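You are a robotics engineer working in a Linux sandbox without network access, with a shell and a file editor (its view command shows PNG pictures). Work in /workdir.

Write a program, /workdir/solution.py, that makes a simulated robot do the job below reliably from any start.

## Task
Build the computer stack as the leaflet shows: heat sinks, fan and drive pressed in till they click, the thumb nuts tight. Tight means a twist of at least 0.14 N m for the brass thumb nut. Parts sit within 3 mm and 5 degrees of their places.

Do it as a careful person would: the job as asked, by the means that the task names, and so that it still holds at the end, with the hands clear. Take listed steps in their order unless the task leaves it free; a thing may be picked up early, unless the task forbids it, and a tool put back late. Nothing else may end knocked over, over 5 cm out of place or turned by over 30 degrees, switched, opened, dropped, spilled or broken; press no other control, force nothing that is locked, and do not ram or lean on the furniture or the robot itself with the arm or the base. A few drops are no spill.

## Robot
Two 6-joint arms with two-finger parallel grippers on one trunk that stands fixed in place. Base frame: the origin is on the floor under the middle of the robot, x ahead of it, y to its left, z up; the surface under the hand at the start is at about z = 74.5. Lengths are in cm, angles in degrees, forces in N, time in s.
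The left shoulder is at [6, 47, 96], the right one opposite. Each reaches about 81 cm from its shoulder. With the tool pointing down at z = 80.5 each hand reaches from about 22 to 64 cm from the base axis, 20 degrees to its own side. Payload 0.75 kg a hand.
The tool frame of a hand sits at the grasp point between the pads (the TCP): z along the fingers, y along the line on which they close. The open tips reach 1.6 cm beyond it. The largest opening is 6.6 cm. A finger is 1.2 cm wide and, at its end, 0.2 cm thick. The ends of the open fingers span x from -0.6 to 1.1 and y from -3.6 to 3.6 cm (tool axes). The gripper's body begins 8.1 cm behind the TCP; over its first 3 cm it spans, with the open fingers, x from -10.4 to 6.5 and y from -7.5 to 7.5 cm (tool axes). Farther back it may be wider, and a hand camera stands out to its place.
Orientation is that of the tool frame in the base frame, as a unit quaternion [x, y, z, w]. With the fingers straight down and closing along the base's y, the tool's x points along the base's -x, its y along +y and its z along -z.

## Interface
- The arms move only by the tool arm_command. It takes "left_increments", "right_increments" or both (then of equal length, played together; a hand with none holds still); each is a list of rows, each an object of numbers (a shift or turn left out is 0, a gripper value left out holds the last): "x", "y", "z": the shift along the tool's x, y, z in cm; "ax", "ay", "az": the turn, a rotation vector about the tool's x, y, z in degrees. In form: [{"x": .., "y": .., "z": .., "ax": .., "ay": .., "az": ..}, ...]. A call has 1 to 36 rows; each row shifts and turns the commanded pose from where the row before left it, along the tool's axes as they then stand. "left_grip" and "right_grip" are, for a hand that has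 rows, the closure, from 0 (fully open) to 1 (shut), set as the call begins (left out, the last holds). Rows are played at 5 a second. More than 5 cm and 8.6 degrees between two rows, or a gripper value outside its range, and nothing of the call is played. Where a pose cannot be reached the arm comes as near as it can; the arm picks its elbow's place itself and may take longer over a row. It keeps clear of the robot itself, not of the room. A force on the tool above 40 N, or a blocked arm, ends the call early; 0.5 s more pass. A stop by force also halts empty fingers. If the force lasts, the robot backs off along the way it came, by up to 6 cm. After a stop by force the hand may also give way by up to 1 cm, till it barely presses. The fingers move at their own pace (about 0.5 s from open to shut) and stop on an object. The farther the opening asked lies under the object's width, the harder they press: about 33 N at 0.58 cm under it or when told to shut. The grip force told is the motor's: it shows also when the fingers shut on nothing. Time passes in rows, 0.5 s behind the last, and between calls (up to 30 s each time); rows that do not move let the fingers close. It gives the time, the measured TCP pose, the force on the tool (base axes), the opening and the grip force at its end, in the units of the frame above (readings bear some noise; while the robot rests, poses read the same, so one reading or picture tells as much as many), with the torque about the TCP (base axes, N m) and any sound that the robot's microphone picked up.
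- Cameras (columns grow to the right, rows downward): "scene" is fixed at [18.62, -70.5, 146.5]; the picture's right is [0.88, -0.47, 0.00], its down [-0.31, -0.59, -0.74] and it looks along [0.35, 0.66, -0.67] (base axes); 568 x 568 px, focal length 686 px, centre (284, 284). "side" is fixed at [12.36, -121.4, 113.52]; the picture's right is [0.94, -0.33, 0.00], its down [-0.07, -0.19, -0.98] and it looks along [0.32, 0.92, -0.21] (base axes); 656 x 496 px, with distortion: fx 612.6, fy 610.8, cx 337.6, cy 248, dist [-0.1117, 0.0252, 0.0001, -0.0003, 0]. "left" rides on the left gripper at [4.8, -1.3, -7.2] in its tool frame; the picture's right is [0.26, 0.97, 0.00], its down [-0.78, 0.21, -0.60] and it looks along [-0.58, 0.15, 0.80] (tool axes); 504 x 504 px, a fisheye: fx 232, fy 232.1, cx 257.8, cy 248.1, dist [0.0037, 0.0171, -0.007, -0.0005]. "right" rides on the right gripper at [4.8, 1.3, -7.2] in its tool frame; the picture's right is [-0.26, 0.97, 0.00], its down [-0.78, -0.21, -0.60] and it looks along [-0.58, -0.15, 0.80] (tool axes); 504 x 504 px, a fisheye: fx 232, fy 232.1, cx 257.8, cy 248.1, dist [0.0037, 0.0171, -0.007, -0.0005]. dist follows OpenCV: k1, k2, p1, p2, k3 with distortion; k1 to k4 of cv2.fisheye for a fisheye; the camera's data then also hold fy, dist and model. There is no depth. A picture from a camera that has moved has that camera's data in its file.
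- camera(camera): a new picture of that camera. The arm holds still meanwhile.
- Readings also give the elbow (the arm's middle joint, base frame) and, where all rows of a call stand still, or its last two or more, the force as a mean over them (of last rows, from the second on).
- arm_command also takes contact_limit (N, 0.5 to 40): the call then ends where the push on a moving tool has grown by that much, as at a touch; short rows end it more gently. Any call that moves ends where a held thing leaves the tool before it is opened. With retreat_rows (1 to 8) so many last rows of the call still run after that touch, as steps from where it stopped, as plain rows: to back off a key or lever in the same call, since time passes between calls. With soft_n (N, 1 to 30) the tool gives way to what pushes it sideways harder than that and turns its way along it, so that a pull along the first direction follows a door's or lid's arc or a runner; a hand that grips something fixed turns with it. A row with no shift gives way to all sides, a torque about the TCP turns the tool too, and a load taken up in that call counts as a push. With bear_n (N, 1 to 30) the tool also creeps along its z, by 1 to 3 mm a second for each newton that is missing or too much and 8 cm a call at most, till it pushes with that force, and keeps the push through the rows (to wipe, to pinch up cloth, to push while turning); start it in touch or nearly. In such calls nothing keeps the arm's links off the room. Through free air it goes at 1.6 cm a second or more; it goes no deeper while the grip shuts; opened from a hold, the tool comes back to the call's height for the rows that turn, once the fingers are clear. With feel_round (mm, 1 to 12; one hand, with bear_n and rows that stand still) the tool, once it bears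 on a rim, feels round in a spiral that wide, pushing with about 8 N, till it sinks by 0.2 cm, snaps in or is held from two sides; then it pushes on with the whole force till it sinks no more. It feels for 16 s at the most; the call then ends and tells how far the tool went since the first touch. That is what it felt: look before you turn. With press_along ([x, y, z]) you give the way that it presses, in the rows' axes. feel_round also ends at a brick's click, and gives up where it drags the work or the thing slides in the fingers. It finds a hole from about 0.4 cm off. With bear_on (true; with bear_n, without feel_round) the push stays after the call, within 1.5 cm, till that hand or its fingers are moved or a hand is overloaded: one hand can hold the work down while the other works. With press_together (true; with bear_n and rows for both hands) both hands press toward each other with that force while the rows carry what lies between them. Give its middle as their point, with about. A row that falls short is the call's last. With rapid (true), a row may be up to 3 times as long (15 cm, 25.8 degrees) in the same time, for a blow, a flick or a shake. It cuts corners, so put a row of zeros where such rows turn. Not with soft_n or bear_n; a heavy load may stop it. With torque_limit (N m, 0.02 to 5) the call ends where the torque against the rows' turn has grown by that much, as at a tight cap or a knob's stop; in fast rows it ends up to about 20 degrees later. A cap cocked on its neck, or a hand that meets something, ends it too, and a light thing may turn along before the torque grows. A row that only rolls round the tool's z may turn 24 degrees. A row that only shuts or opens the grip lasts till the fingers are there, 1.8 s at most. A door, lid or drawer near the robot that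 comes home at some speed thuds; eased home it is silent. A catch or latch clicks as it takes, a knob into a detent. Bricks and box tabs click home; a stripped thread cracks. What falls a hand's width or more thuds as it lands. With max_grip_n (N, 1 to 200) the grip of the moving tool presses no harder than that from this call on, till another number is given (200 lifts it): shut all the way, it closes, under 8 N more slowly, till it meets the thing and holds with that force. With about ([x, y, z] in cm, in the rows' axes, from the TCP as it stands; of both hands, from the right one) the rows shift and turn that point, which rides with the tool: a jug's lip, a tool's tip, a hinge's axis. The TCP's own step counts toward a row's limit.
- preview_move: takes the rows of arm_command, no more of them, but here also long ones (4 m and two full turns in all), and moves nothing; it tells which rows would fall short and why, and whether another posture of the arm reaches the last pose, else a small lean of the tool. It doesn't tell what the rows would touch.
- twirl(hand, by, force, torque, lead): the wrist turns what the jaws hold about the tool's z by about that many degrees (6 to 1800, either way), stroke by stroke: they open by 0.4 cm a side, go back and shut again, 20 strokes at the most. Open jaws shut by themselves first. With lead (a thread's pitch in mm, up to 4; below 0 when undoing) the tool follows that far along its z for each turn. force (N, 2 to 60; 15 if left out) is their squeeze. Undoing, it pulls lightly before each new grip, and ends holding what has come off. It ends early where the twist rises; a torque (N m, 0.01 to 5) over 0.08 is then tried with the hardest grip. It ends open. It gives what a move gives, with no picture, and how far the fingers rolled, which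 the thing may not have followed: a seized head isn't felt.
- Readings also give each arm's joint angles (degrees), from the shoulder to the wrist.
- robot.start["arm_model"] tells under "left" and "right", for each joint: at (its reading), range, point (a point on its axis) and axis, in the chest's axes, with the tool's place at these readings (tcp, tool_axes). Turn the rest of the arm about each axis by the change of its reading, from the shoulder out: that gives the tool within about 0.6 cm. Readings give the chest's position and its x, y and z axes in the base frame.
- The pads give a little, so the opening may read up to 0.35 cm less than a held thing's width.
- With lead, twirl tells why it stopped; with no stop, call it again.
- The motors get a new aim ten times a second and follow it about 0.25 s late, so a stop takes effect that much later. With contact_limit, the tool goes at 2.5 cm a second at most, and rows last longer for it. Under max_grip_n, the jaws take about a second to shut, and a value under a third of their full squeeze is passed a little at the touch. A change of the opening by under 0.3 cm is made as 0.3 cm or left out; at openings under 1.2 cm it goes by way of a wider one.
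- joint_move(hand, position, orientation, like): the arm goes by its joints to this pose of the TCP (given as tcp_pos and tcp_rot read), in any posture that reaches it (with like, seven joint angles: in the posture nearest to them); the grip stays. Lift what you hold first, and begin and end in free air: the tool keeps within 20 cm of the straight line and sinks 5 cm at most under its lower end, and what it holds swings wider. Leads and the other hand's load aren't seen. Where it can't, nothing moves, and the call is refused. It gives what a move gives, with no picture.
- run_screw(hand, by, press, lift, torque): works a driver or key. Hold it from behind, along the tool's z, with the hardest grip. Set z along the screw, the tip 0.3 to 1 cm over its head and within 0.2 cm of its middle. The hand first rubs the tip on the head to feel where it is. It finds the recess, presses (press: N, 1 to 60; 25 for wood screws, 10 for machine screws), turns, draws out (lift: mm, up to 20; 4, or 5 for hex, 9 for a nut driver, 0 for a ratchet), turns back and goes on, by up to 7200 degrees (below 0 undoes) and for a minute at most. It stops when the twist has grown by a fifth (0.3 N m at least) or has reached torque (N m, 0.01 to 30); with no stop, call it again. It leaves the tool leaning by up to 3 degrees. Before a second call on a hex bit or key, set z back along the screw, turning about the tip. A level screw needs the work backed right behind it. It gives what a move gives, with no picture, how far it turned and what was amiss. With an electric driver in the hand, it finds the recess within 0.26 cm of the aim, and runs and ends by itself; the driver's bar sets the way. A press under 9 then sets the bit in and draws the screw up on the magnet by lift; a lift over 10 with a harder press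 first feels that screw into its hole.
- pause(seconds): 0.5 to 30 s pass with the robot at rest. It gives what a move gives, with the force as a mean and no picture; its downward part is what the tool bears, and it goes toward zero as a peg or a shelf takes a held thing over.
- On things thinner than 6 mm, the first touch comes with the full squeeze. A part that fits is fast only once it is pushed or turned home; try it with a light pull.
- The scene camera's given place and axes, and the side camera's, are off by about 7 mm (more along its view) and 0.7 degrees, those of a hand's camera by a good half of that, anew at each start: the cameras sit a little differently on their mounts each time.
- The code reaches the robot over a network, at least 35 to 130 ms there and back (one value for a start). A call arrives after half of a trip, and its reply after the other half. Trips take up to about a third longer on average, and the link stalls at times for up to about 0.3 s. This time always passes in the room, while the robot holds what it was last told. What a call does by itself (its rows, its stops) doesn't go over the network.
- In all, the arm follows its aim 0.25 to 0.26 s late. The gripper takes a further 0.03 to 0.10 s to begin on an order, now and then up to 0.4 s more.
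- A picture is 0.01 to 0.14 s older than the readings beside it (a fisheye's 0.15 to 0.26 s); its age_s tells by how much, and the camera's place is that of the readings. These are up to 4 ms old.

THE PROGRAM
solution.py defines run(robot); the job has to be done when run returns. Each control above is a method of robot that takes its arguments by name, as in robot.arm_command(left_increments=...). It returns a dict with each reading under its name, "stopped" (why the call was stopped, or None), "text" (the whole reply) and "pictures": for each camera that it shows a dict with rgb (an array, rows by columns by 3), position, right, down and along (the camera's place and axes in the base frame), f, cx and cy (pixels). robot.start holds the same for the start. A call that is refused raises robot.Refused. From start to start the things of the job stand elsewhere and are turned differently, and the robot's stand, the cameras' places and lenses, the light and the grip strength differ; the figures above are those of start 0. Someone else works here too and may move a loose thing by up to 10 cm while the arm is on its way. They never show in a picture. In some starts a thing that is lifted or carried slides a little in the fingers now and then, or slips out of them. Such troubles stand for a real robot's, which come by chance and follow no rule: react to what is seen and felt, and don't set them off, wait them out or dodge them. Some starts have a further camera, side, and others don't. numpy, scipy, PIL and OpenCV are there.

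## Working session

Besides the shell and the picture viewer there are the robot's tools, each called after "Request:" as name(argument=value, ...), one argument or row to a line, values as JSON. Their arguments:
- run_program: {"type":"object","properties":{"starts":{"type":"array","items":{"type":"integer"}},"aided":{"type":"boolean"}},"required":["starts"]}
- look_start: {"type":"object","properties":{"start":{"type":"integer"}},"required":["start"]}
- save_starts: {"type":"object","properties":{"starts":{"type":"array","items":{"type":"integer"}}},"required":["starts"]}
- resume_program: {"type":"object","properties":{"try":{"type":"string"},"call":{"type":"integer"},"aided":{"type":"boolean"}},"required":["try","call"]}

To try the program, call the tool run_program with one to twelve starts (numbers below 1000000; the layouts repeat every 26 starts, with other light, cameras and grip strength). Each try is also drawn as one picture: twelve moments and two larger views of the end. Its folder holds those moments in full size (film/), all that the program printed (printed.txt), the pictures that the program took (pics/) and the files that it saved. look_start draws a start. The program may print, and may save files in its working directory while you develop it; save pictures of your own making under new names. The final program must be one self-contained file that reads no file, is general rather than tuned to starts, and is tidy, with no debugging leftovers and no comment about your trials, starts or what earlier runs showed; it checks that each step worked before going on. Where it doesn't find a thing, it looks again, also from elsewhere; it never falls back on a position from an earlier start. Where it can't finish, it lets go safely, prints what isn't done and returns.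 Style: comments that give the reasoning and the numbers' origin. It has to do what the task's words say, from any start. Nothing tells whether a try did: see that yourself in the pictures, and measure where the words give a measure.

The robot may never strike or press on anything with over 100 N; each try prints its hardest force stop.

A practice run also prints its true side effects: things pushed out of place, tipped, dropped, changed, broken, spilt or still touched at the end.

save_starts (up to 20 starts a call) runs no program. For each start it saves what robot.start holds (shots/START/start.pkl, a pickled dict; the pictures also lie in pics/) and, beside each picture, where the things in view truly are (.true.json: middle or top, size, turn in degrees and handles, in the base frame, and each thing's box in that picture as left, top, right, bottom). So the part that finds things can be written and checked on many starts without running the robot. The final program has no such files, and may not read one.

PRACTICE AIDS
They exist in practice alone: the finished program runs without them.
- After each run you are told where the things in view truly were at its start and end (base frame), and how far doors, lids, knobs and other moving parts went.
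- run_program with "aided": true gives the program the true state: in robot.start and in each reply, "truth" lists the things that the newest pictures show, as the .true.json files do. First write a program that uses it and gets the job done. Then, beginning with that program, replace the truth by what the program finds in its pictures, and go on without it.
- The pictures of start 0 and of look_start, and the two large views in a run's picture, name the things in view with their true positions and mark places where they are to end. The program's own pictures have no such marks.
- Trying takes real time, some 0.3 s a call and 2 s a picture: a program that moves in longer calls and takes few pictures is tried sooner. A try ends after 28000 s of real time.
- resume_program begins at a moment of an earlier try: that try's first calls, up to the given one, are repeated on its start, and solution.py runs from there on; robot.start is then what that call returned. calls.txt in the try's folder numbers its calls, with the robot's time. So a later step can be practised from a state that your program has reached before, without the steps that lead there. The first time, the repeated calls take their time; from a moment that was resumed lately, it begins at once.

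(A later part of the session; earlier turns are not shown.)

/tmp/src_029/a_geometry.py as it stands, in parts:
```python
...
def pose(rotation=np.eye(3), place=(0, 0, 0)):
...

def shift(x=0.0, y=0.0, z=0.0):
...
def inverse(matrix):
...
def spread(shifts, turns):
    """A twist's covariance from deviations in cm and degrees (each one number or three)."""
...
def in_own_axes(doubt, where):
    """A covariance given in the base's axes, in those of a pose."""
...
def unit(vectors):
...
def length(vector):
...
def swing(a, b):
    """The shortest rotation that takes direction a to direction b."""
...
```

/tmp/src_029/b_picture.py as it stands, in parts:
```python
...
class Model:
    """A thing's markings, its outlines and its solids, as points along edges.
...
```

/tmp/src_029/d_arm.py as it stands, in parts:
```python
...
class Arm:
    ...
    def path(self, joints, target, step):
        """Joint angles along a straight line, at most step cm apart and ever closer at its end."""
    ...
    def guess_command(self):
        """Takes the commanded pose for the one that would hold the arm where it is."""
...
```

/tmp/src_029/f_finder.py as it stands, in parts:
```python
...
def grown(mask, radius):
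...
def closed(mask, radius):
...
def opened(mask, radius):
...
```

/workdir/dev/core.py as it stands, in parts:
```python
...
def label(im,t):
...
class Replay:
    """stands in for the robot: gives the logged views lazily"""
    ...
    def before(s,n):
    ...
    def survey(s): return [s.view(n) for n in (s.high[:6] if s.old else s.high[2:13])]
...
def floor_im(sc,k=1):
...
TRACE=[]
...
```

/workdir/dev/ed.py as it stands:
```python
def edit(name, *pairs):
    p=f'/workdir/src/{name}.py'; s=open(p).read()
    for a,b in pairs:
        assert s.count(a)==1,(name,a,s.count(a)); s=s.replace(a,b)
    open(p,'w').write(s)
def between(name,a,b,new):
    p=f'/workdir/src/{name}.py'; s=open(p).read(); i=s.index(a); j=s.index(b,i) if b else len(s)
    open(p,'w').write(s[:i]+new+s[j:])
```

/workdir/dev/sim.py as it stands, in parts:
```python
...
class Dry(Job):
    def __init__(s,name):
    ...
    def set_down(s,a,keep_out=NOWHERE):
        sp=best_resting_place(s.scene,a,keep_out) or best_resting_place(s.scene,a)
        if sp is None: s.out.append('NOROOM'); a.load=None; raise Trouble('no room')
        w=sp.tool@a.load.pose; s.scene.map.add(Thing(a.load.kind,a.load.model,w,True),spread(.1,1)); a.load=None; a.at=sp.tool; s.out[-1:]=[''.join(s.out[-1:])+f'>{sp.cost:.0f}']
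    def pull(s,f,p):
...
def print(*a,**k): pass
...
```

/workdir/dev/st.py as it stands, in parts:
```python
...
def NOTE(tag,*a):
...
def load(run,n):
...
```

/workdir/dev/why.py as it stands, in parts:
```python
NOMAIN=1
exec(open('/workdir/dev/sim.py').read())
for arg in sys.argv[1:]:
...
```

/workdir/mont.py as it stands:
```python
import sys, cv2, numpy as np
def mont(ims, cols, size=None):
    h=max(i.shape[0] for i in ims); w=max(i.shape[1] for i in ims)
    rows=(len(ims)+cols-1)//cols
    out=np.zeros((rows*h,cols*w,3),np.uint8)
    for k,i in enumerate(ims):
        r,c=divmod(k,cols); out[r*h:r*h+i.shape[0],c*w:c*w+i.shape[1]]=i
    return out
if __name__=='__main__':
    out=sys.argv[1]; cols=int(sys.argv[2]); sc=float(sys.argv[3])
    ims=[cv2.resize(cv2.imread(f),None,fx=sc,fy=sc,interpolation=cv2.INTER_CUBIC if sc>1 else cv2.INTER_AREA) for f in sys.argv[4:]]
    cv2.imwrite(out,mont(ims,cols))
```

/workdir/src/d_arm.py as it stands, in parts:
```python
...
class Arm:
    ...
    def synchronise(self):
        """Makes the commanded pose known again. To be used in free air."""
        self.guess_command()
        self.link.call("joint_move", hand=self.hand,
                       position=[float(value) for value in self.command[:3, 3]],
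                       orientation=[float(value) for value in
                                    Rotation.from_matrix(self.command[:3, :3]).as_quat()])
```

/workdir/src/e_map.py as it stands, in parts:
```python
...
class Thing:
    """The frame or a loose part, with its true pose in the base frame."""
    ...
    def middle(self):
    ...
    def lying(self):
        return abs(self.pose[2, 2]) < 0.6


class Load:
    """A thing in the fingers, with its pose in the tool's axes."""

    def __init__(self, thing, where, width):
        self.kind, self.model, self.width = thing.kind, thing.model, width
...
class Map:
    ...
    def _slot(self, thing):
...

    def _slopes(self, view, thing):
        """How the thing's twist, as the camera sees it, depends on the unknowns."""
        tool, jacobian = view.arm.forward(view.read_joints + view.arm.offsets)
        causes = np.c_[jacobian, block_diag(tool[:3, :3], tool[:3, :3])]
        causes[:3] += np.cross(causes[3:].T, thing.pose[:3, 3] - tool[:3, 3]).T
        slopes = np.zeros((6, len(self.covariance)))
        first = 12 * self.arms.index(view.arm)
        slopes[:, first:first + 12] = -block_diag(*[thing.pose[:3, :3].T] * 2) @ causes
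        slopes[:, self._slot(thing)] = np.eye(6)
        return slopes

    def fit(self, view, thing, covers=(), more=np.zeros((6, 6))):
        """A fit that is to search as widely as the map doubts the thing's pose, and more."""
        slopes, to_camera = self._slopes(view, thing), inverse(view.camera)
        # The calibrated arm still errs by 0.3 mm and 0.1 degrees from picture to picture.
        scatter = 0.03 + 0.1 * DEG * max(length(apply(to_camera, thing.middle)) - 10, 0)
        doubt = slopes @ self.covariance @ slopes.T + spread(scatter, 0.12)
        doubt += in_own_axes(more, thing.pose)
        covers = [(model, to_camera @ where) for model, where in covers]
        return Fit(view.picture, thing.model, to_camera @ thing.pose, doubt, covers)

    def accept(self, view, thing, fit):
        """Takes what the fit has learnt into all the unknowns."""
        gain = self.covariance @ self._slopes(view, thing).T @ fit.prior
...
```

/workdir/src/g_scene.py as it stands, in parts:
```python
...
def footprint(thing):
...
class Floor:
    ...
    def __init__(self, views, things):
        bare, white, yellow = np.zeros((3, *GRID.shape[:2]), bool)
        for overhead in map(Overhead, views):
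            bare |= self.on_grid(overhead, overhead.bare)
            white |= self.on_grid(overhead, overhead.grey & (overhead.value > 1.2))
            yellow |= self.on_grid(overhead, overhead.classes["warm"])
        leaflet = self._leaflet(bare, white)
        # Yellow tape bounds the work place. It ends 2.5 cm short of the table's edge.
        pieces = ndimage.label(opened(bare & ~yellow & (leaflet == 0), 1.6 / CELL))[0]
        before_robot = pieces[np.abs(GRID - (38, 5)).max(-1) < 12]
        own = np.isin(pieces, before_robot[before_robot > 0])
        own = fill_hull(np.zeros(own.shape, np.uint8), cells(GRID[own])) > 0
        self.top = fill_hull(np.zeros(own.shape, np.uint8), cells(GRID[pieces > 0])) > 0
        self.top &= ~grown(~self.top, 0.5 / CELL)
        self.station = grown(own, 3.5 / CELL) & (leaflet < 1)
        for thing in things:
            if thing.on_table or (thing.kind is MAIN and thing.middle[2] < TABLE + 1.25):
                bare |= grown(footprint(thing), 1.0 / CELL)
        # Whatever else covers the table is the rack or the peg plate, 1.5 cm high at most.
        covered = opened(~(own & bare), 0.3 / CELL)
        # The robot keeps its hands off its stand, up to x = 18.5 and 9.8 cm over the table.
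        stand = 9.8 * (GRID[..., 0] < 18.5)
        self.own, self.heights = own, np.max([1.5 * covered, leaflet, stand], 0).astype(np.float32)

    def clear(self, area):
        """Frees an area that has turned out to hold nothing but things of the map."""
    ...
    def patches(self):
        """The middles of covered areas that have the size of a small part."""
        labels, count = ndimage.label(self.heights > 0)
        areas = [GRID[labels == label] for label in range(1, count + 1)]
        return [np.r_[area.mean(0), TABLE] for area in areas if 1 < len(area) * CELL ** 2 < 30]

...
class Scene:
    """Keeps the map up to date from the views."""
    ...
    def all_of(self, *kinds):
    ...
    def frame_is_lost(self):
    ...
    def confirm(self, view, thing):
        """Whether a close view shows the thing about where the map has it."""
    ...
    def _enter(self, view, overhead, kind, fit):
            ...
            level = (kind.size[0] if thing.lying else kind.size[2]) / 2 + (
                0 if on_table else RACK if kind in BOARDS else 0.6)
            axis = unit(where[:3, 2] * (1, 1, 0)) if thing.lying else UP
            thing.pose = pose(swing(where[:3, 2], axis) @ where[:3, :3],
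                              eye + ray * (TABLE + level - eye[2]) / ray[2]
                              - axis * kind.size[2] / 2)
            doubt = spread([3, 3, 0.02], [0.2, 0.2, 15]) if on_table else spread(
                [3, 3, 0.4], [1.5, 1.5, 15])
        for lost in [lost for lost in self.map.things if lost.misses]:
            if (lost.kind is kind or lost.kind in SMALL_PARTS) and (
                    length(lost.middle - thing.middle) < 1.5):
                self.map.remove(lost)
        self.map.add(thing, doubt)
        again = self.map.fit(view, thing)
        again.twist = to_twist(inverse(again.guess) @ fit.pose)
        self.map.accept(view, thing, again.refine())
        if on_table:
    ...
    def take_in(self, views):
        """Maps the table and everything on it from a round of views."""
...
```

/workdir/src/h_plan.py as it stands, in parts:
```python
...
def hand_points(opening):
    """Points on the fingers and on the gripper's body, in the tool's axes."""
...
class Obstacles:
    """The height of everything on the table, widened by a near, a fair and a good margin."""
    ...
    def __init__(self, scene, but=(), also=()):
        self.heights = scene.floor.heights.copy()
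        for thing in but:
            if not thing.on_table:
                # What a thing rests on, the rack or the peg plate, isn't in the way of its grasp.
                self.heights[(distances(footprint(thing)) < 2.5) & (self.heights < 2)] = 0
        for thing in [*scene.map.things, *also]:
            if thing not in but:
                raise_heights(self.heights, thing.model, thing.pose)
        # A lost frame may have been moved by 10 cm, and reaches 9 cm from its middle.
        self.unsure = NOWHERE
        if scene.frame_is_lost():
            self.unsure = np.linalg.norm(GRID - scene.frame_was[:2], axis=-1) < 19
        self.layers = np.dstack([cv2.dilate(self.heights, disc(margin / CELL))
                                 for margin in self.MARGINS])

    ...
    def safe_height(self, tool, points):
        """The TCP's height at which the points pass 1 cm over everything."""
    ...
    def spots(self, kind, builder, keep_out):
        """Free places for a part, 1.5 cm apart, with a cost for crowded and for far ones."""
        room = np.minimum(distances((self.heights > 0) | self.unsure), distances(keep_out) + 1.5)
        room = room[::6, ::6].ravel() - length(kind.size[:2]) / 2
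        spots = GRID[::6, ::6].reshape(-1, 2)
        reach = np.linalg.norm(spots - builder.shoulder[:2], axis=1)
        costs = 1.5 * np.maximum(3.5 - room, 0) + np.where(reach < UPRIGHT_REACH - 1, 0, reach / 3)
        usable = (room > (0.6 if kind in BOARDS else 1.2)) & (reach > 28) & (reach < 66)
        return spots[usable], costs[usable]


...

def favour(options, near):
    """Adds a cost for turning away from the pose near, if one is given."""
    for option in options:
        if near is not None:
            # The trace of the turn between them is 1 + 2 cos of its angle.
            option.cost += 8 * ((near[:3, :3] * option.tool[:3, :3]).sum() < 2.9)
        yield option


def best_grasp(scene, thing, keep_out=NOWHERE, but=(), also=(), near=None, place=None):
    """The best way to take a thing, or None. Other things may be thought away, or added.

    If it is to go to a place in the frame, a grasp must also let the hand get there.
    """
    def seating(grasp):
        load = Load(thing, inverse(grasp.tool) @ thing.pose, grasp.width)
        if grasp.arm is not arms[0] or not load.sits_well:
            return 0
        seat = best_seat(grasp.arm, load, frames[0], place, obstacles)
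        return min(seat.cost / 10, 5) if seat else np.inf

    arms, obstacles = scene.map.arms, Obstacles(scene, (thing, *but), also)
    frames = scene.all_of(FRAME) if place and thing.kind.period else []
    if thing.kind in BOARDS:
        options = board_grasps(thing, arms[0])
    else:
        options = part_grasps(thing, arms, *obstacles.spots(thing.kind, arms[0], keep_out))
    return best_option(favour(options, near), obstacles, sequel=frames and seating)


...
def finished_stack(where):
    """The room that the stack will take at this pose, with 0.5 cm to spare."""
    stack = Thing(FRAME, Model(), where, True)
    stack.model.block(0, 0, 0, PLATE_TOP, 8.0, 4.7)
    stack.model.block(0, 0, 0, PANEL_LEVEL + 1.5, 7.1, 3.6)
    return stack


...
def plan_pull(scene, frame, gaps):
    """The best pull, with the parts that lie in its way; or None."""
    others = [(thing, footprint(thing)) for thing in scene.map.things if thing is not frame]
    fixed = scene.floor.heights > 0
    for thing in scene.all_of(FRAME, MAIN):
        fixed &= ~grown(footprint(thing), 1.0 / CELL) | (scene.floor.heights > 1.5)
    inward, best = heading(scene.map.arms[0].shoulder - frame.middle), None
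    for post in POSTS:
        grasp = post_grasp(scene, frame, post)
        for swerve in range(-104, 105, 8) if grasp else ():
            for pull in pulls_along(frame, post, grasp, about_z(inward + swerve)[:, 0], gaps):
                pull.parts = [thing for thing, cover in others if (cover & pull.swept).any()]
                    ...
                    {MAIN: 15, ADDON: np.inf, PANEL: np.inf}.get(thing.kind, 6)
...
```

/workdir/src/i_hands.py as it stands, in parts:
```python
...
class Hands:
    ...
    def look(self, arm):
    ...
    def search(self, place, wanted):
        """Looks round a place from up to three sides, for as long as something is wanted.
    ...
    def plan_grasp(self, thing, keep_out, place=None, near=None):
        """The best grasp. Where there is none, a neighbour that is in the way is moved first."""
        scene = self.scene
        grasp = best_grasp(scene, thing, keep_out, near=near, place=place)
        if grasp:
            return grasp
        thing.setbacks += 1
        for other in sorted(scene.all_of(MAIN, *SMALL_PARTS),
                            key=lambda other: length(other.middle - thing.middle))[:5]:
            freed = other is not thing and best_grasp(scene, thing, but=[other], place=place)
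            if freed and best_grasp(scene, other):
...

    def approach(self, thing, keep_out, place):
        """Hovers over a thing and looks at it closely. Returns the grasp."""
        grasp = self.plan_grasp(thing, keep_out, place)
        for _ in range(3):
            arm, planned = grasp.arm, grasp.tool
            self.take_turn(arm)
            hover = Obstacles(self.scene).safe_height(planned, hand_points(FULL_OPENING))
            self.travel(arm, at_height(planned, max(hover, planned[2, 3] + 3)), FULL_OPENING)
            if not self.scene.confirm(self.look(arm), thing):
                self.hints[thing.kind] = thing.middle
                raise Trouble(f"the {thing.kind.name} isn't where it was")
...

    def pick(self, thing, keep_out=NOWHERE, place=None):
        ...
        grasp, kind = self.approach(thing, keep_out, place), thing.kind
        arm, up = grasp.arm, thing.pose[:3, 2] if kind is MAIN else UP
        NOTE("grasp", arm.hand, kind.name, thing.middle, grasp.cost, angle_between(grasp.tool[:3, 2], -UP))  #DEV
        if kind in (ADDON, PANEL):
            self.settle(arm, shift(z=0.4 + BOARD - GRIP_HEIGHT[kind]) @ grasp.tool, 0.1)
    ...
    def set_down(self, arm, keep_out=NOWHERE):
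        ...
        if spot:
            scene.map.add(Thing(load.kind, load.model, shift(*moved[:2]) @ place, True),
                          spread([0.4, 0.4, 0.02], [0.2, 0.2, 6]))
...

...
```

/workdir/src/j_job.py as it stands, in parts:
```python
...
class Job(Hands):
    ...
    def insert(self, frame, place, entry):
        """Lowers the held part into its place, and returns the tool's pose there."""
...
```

View /workdir/v/a.png

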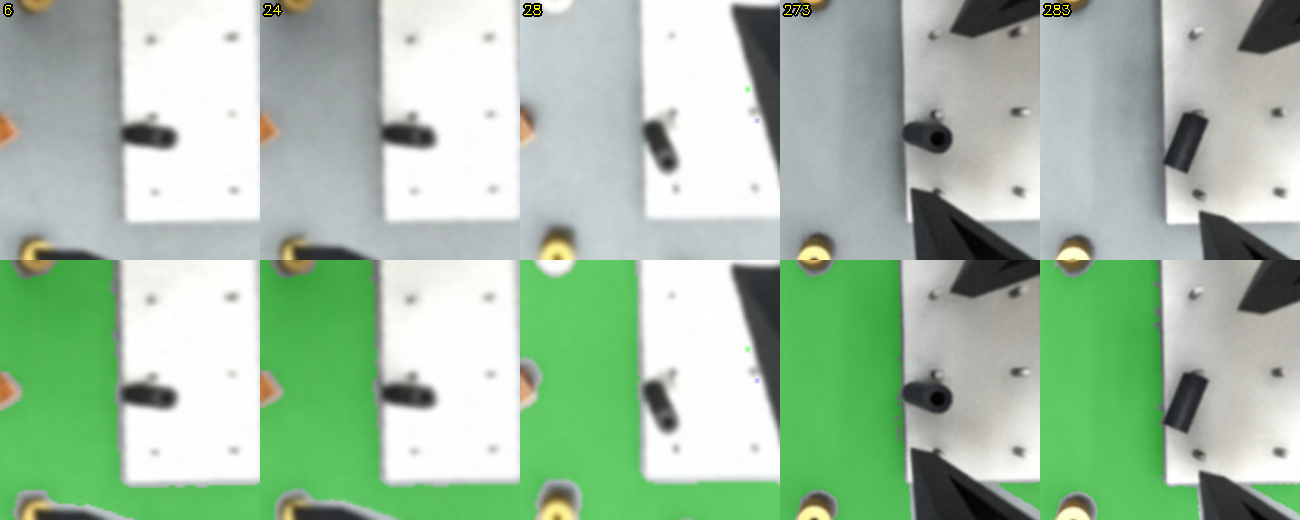

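```bash
cd /workdir && cat > /tmp/d7.py <<'E'
exec(open('/workdir/dev/st.py').read())
job,R=load('033_start77',380); job.link.readings=R.before(378); sc=job.scene
for t in sc.all_of(FAN,MAIN,SHORT_SPACER): print(t.kind.name,t.middle,t.on_table,t.misses,t.setbacks)
cv2.imwrite('/workdir/v/a.png',cv2.resize(floor_im(sc),None,fx=2,fy=2,interpolation=0))
E
python /tmp/d7.py; grep -E "fan" runs/033_start77/notes.txt | head -12 | cut -c1-150; cat dev/t4.py
```

```text
fan [38.03 39.63 75.1 ] True 0 8
short spacer [40.33 -5.97 75.61] True 0 0
short spacer [ 63.74 -11.7   75.6 ] True 0 0
short spacer [ 33.99 -26.51  75.59] True 0 0
short spacer [32.2  35.54 75.61] True 0 0
32 t49 new fan sup 0.81 exp 100 sur 5 0.95 33.65 [35.84 44.33 74.64]
32 t49 nudged fan sup 0.78 exp 100 sur 7 [ 0.13 -1.92  0.04][0.  0.3 1.4]
32 t49 track fan sup 0.78 exp 100 sur 7 True
32 t49 track fan sup 0.71 exp 100 sur 2 True
61 t127 track fan sup 0.90 exp 100 sur 1 True
77 t154 track fan sup 0.87 exp 99 sur 0 True
232 t425 track fan sup 0.91 exp 61 sur 1 True
378 t660 trouble the fan can't be reached
378 t660 trouble the fan can't be reached
378 t660 trouble the fan can't be reached
378 t660 trouble the fan can't be reached
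378 t660 trouble the fan can't be reached
exec(open('/workdir/dev/core.py').read())
from multiprocessing import Pool
def one(run):
    r=Replay(run); V=r.survey()
    t0=time.time(); sc=Scene(r.arms.values()); TRACE.clear(); sc.take_in(V)
    os.makedirs('/tmp/maps',exist_ok=True)
    pickle.dump(dict(arms=[{k:getattr(a,k) for k in('offsets','mount','tint')} for a in sc.map.arms],things=[(t.kind.name,t.pose,t.on_table,t.misses,t.setbacks) for t in sc.map.things],cov=sc.map.covariance,floor=sc.floor.__dict__),open(f'/tmp/maps/{run}.pkl','wb'))
    new=[(float(round(a[2].support+a[3],2)),a[1][:7]) for a in TRACE if a[0]=='new' and a[1] not in('frame','main board','add-on board','top panel') and a[2].support>.55 and a[3]>.6]
    print(run,'%.0fs'%(time.time()-t0),compare(sc.map.things,r.truth),sorted((round(float(a[2]),2),a[1][:7]) for a in TRACE if a[0]=='ring' and a[2]<.6 and a[1] not in('frame','main board','add-on board','top panel')),flush=True); return label(floor_im(sc),run)
with Pool(2) as p: grid(p.map(one,[os.path.basename(a) for a in sys.argv[1:] if os.path.exists(a+'/log.pkl')],1),5)
```

View /workdir/v/a.png

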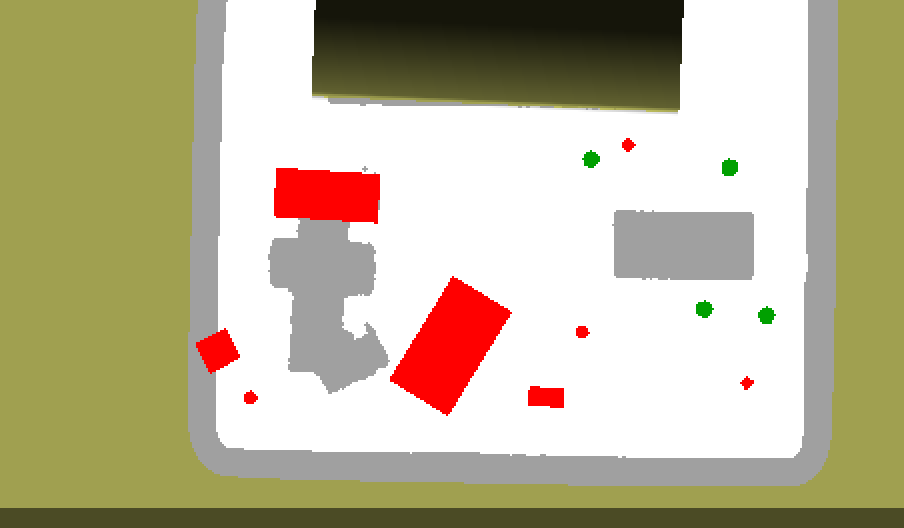

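```bash
cd /workdir && grep -n "on_table\|setbacks\|\.own\b" src/*.py dev/*.py | cut -c1-170
```

```text
src/e_map.py:40:    def __init__(self, kind, model, where, on_table=False):
src/e_map.py:41:        self.kind, self.model, self.pose, self.on_table = kind, model, where, on_table
src/e_map.py:43:        self.misses = self.setbacks = 0   # views that didn't show it; failed tries to take it
src/e_map.py:65:        self.origin = Thing(kind, self.model, thing.pose @ upend, thing.on_table)   # as it lay
src/g_scene.py:56:            if thing.on_table or (thing.kind is MAIN and thing.middle[2] < TABLE + 1.25):
src/g_scene.py:62:        self.own, self.heights = own, np.max([1.5 * covered, leaflet, stand], 0).astype(np.float32)
src/g_scene.py:66:        self.heights[area & self.own & (self.heights == 1.5)] = 0
src/g_scene.py:242:        on_table = kind is FRAME or (
src/g_scene.py:244:        thing = Thing(kind, fit.model, where, on_table)
src/g_scene.py:250:                0 if on_table else RACK if kind in BOARDS else 0.6)
src/g_scene.py:255:            doubt = spread([3, 3, 0.02], [0.2, 0.2, 15]) if on_table else spread(
src/g_scene.py:265:        if on_table:
src/h_plan.py:51:            if not thing.on_table:
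src/i_hands.py:100:            return 10 * (thing.misses + thing.setbacks) + (grasp.cost if grasp else 100)
src/i_hands.py:164:        thing.setbacks += 1
src/i_hands.py:214:            thing.setbacks += 1
dev/harness.py:52:        things=[(t.kind.name,t.pose,t.on_table,t.misses,t.setbacks) for t in sc.map.things],cov=sc.map.covariance,floor=sc.floor.__dict__,
dev/harness.py:61:        t=Thing(K[n],sc.models[K[n]],p,o); t.misses,t.setbacks=m,b; sc.map.things.append(t)
dev/st.py:12:        t=Thing(K[nm],sc.models[K[nm]],p,o); t.misses,t.setbacks=m,b; sc.map.things.append(t)
dev/t4.py:7:    pickle.dump(dict(arms=[{k:getattr(a,k) for k in('offsets','mount','tint')} for a in sc.map.arms],things=[(t.kind.name,t.pose,t.on_table,t.misses,t.setback
dev/why.py:16:    _print(name,t.kind.name,t.middle,t.on_table,len(R),'reach')
```

```bash
cd /workdir && python - <<'E'
import sys,re; sys.path.insert(0,'dev')
from ed import *
edit('d_arm',('''        """Makes the commanded pose known again. To be used in free air."""
        self.guess_command()
''','''        """Makes the commanded pose known again. To be used in free air."""
        self.bias = np.zeros(6)
        self.guess_command()
'''))
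edit('e_map',("""    def __init__(self, kind, model, where, on_table=False):
        self.kind, self.model, self.pose, self.on_table = kind, model, where, on_table
        self.radius = length(kind.size) / 2
        self.misses = self.setbacks = 0   # views that didn't show it; failed tries to take it
""","""    def __init__(self, kind, model, where):
        self.kind, self.model, self.pose = kind, model, where
        self.radius = length(kind.size) / 2
        self.misses = self.setbacks = 0   # views that didn't show it; failed tries to take it
        self.tried = []                   # the tool's poses in those tries
"""),
("""        return abs(self.pose[2, 2]) < 0.6
""","""        return abs(self.pose[2, 2]) < 0.6

    @property
    def on_table(self):
        \"\"\"Whether it rests on the table itself rather than on the peg plate or the rack.\"\"\"
        return self.middle[2] - self.kind.size[0 if self.lying else 2] / 2 < TABLE + 0.3
"""),
("thing.pose @ upend, thing.on_table)","thing.pose @ upend)"),
("""    def _slopes(self, view, thing):""",'''    def height_doubt(self, thing):
        up, slot = np.r_[thing.pose[2, :3], 0, 0, 0], self._slot(thing)
        return np.sqrt(up @ self.covariance[slot, slot] @ up)

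    def _slopes(self, view, thing):'''),
("""        doubt += in_own_axes(more, thing.pose)
""","""        doubt += in_own_axes(more, thing.pose)
        if thing.kind in SMALL_PARTS:
            # Blur changes a small part's apparent size, and so its distance, by some 3 percent.
            ray = inverse(to_camera @ thing.pose)[:3, 3]
            doubt[:3, :3] += 0.03 ** 2 * np.outer(ray, ray)
"""))
edit('g_scene',("""            if thing.on_table or (thing.kind is MAIN and thing.middle[2] < TABLE + 1.25):
""","""            if thing.on_table:
"""),
("""        covered = opened(~(own & bare), 0.3 / CELL)
""","""        covered = opened(~np.where(own, bare, closed(bare | yellow, 0.75 / CELL)), 0.3 / CELL)
"""),
("self.heights[area & self.own & (self.heights == 1.5)] = 0","self.heights[area & (self.heights == 1.5)] = 0"),
("labels, count = ndimage.label(self.heights > 0)","labels, count = ndimage.label((self.heights > 0) & self.station)"))
between('g_scene',"        on_table = kind is FRAME or (","        for lost in [lost",'''        share = np.count_nonzero(overhead.bare & ring) / max(ring.sum(), 1)
        NOTE("ring", kind.name, share)  #DEV
        thing = Thing(kind, fit.model, where)
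        if kind is MAIN:
            doubt = spread([3, 3, 1], 15)
        else:
            # The height that it rests on, and how sure that is. With little bare table round its
            # foot, a part may stand on the peg plate (0.6 cm high) or just beside it.
            level, unsure = (RACK, 0.4) if kind in BOARDS else (0, 0.02) if (
                kind is FRAME or share > 0.7) else (0.6, 0.2) if share < 0.05 else (0.3, 0.3)
            level += kind.size[0 if thing.lying else 2] / 2
            ray = thing.middle - eye
            axis = unit(where[:3, 2] * (1, 1, 0)) if thing.lying else UP
            thing.pose = pose(swing(where[:3, 2], axis) @ where[:3, :3],
                              eye + ray * (TABLE + level - eye[2]) / ray[2]
                              - axis * kind.size[2] / 2)
            tilt = 1.5 if kind in BOARDS else 0.2
            doubt = spread([3, 3, unsure], [tilt, tilt, 15])
''')
edit('g_scene',("        if on_table:\n","        if thing.on_table:\n"))
edit('h_plan',("""            if not thing.on_table:
                # What a thing rests on, the rack or the peg plate, isn't in the way of its grasp.
""","""            # What a thing rests on, the rack or the peg plate, isn't in the way of its grasp.
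            # If nothing else helps, the fingers also feel their way down beside those.
            if thing.kind is MAIN or not thing.on_table or thing.setbacks > 1:
"""),
("""        self.heights = scene.floor.heights.copy()
""","""        self.heights = scene.floor.heights.copy()
"""),
("""        self.unsure = NOWHERE
        if scene.frame_is_lost():
            self.unsure = np.linalg.norm(GRID - scene.frame_was[:2], axis=-1) < 19
""","""        self.taboo = ~scene.floor.own
        if scene.frame_is_lost():
            self.taboo |= np.linalg.norm(GRID - scene.frame_was[:2], axis=-1) < 19
"""),
("""        # A lost frame may have been moved by 10 cm, and reaches 9 cm from its middle.
""","""        # Nothing is set down beyond the tape, nor round a lost frame. That may have been
        # moved by 10 cm, and reaches 9 cm from its middle.
"""),
("| self.unsure)","| self.taboo)"),
("Thing(FRAME, Model(), where, True)","Thing(FRAME, Model(), where)"),
("""        fixed &= ~grown(footprint(thing), 1.0 / CELL) | (scene.floor.heights > 1.5)
""","""        fixed &= ~grown(footprint(thing), 1.0 / CELL) | (scene.floor.heights > 1.5)
    fixed |= ~scene.floor.own & ~grown(footprint(frame), 0.5 / CELL)
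"""))
between('h_plan',"def favour(","def best_grasp(",'''def favour(options, near, tried):
    """Adds costs for turning away from the pose near, if given, and for repeating failed tries."""
    def alike(a, b):
        # The trace of the turn between them is 1 + 2 cos of its angle, here of 18 degrees.
        return (a[:3, :3] * b[:3, :3]).sum() > 2.9

    for option in options:
        option.cost += 10 * sum(alike(tool, option.tool) for tool in tried)
        option.cost += 8 * (near is not None and not alike(near, option.tool))
        yield option


''')
edit('h_plan',("favour(options, near), obstacles","favour(options, near, thing.tried), obstacles"))
edit('i_hands',("shift(*moved[:2]) @ place, True)","shift(*moved[:2]) @ place)"),
("""        grasp = self.plan_grasp(thing, keep_out, place)
        for _ in range(3):
""","""        scene = self.scene
        if thing.kind in SMALL_PARTS:
            # Only views from several sides tell whether it stands on the table or higher.
            self.search(thing.middle, lambda: thing in scene.map.things
                        and scene.map.height_doubt(thing) > 0.1)
        grasp = self.plan_grasp(thing, keep_out, place)
        for _ in range(3):
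"""),
("hover = Obstacles(self.scene).safe_height(planned, hand_points(FULL_OPENING))","hover = Obstacles(scene).safe_height(planned, hand_points(FULL_OPENING))"),
("""            if not self.scene.confirm(self.look(arm), thing):
                self.hints""","""            if not scene.confirm(self.look(arm), thing):
                self.hints"""),
("""        arm, up = grasp.arm, thing.pose[:3, 2] if kind is MAIN else UP
""","""        arm, up = grasp.arm, thing.pose[:3, 2] if kind is MAIN else UP
        thing.tried.append(grasp.tool)
"""))
for f,a,b in (('dev/harness.py',"t=Thing(K[n],sc.models[K[n]],p,o)","t=Thing(K[n],sc.models[K[n]],p)"),('dev/st.py',"sc.models[K[nm]],p,o)","sc.models[K[nm]],p)"),('dev/sim.py',"sc.models[K[n]],p,o)","sc.models[K[n]],p)"),('dev/sim.py',"a.load.model,w,True)","a.load.model,w)")):
    s=open(f).read(); assert a in s; open(f,'w').write(s.replace(a,b))
s=open('dev/t4.py').read()
s=s.replace("sorted((round(float(a[2]),2),a[1][:7]) for a in TRACE if a[0]=='ring' and a[2]<.6 and a[1] not in('frame','main board','add-on board','top panel'))","' '.join('%s%.2f/%.2f'%(t.kind.name[:7],t.pose[2,3]-TABLE,sc.map.height_doubt(t)) for t in sc.all_of(*SMALL_PARTS) if sc.map.height_doubt(t)>.03)")
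open('dev/t4.py','w').write(s)
E
grep -n "def NOTE" -A3 dev/core.py; tail -5 dev/core.py; time python dev/t4.py runs/033_* runs/029_start5[6]* runs/029_start6[124679] | cut -c1-330
```

```text
81:def NOTE(*a): TRACE.append(a)
    for t in sc.map.things:
        im[raise_heights(np.zeros_like(h),t.model,t.pose)>0]=(0,0,255) if t.kind is not NUT else (0,160,0)
    return np.ascontiguousarray(im.transpose(1,0,2)[::-1,::-1][40:,20:-40])
TRACE=[]
def NOTE(*a): TRACE.append(a)
033_start54 16s nuts 4 maxerr [0.46 0.25 0.16]  long sp0.56/0.08 short s0.62/0.07
033_start60 23s nuts 4 maxerr [0.89 0.69 0.11]  drive0.11/0.08 long sp0.61/0.09
033_start63 23s nuts 4 maxerr [0.33 0.15 0.16] MISSING fan [26.8, 13.7, 75.1] tilt 0 
033_start65 18s nuts 4 maxerr [0.38 0.22 0.09]  long sp0.56/0.08
033_start68 21s nuts 4 maxerr [0.41 0.14 0.14]  
033_start71 27s nuts 4 maxerr [0.88 0.32 0.08] MISSING drive [45.5, 31.6, 75.1] tilt 0 fan-0.05/0.09 short s0.65/0.09 long sp0.59/0.09
033_start75 16s nuts 4 maxerr [0.11 0.3  0.05]  short s0.65/0.08
033_start74 31s nuts 4 maxerr [0.87 0.81 0.12] MISSING short spacer [63.9, 2.2, 75.6] tilt 0 long sp0.51/0.10
033_start76 16s nuts 4 maxerr [1.03 0.59 0.19]  
033_start77 18s nuts 4 maxerr [1.22 1.32 0.21] MISSING long spacer [51.4, -28.7, 76.0] tilt 0 
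033_start79 16s nuts 4 maxerr [0.75 0.13 0.02]  
029_start56 20s nuts 4 maxerr [0.64 0.3  0.19] MISSING fan [37.6, 21.0, 75.1] tilt 0 
029_start61 16s nuts 3 maxerr [0.29 0.48 0.03]  short s0.63/0.08
029_start62 16s nuts 4 maxerr [0.83 0.63 0.16]  long sp0.61/0.09
029_start64 18s nuts 4 maxerr [0.36 0.57 0.04]  
029_start67 17s nuts 4 maxerr [0.5  0.17 0.11]  long sp0.55/0.08
029_start69 17s nuts 4 maxerr [0.44 0.19 0.1 ]  long sp-0.10/0.11 short s0.04/0.11
029_start66 45s nuts 4 maxerr [0.69 0.34 0.46] OFF main board yaw -0 tilt 33/33 dz 0.46; OFF top panel yaw -0 tilt 1/0 dz 0.29 short s0.52/0.20
real	3m17.822s
user	6m19.502s
sys	0m3.251s
```

```bash
cd /workdir && cat > /tmp/d8.py <<'E'
exec(open('/workdir/dev/core.py').read())
for run,nm,at in (('033_start74','short spacer',(63.9,2.2)),('033_start77','long spacer',(51.4,-28.7))):
    r=Replay(run); V=r.survey(); sc=Scene(r.arms.values()); TRACE.clear(); sc.take_in(V)
    for a in TRACE:
        if a[0]=='new' and a[1]==nm and length(a[5][:2]-at)<5: print(run,a[1],'%.2f exp %.0f ov %.2f'%(a[2].support,a[2].expected,a[3]),a[5])
        if a[0]=='track' and a[1]==nm and not a[3]: print('  lost %.2f sur %.0f'%(a[2].support,a[2].surprise))
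    print([t.middle.round(1) for t in sc.map.things if t.kind.name==nm], sc.floor.patches())
E
python /tmp/d8.py; grep -E "^3[2-9] .*(new|track) short" runs/033_start74/notes.txt | grep -E "new|False"| cut -c1-120;  grep -E "^3[2-9] .*(new|track) long" runs/033_start77/notes.txt | grep -E "new|False" | cut -c1-120
```

```text
033_start74 short spacer 0.46 exp 60 ov 0.81 [60.48  5.   74.35]
033_start74 short spacer 0.65 exp 60 ov 0.00 [66.34  3.82 74.73]
[array([29. ,  5.8, 75.6]), array([ 64.3, -13.6,  75.6]), array([ 34.5, -25.5,  75.6])] [array([71.15,  0.15, 74.5 ]), array([ 42.16, -13.07,  74.5 ]), array([61.23, 38.49, 74.5 ])]
[array([40. ,  5.4, 76. ]), array([40.6,  9. , 76. ]), array([ 62. , -17.2,  76. ])] [array([ 51.64, -30.11,  74.5 ]), array([68.93,  9.79, 74.5 ]), array([58.54, 26.37, 74.5 ])]
32 t50 new short spacer sup 0.31 exp 60 sur 1 0.71 38.26 [ 32.57 -10.32  74.37]
32 t50 new short spacer sup 0.33 exp 60 sur 1 0.77 46.66 [33.3  -2.47 74.47]
32 t50 new short spacer sup 0.79 exp 34 sur 3 0.86 56.40 [27.03  3.29 74.47]
32 t50 new short spacer sup 0.47 exp 60 sur 1 0.77 45.27 [60.48  5.02 74.35]
32 t50 new short spacer sup 0.67 exp 60 sur 0 0.00 44.13 [65.76  4.15 74.43]
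32 t50 new short spacer sup 0.77 exp 60 sur 1 0.91 44.13 [ 66.39 -11.78  74.34]
32 t50 new short spacer sup 0.71 exp 60 sur 1 0.83 44.75 [ 35.16 -25.44  74.34]
32 t50 new short spacer sup 0.73 exp 60 sur 2 0.00 46.41 [ 66.39 -13.76  74.2 ]
32 t50 new short spacer sup 0.72 exp 60 sur 4 0.84 46.81 [67.32  3.68 74.08]
32 t50 new short spacer sup 0.72 exp 60 sur 5 0.00 45.29 [ 67.18 -12.69  74.05]
32 t50 new short spacer sup 0.50 exp 40 sur 0 0.90 42.08 [ 42.39 -13.07  74.51]
34 t82 new short spacer sup 0.33 exp 60 sur 1 0.72 39.12 [ 41.82 -13.12  74.46]
32 t49 new long spacer sup 0.73 exp 70 sur 1 0.90 23.41 [39.44  8.33 74.34]
32 t49 new long spacer sup 0.66 exp 70 sur 1 0.85 64.85 [39.85 11.94 74.36]
32 t49 new long spacer sup 0.32 exp 70 sur 5 0.46 142.56 [55.82 23.28 75.04]
32 t49 new long spacer sup 0.17 exp 70 sur 1 0.51 62.67 [53.08 30.67 75.14]
32 t49 new long spacer sup 0.64 exp 70 sur 0 0.84 82.00 [ 63.57 -15.47  74.47]
32 t49 new long spacer sup 0.31 exp 44 sur 4 0.59 52.25 [55.39 27.61 75.3 ]
34 t73 new long spacer sup 0.86 exp 70 sur 1 0.89 -34.16 [ 51.5  -29.85  74.26]
```

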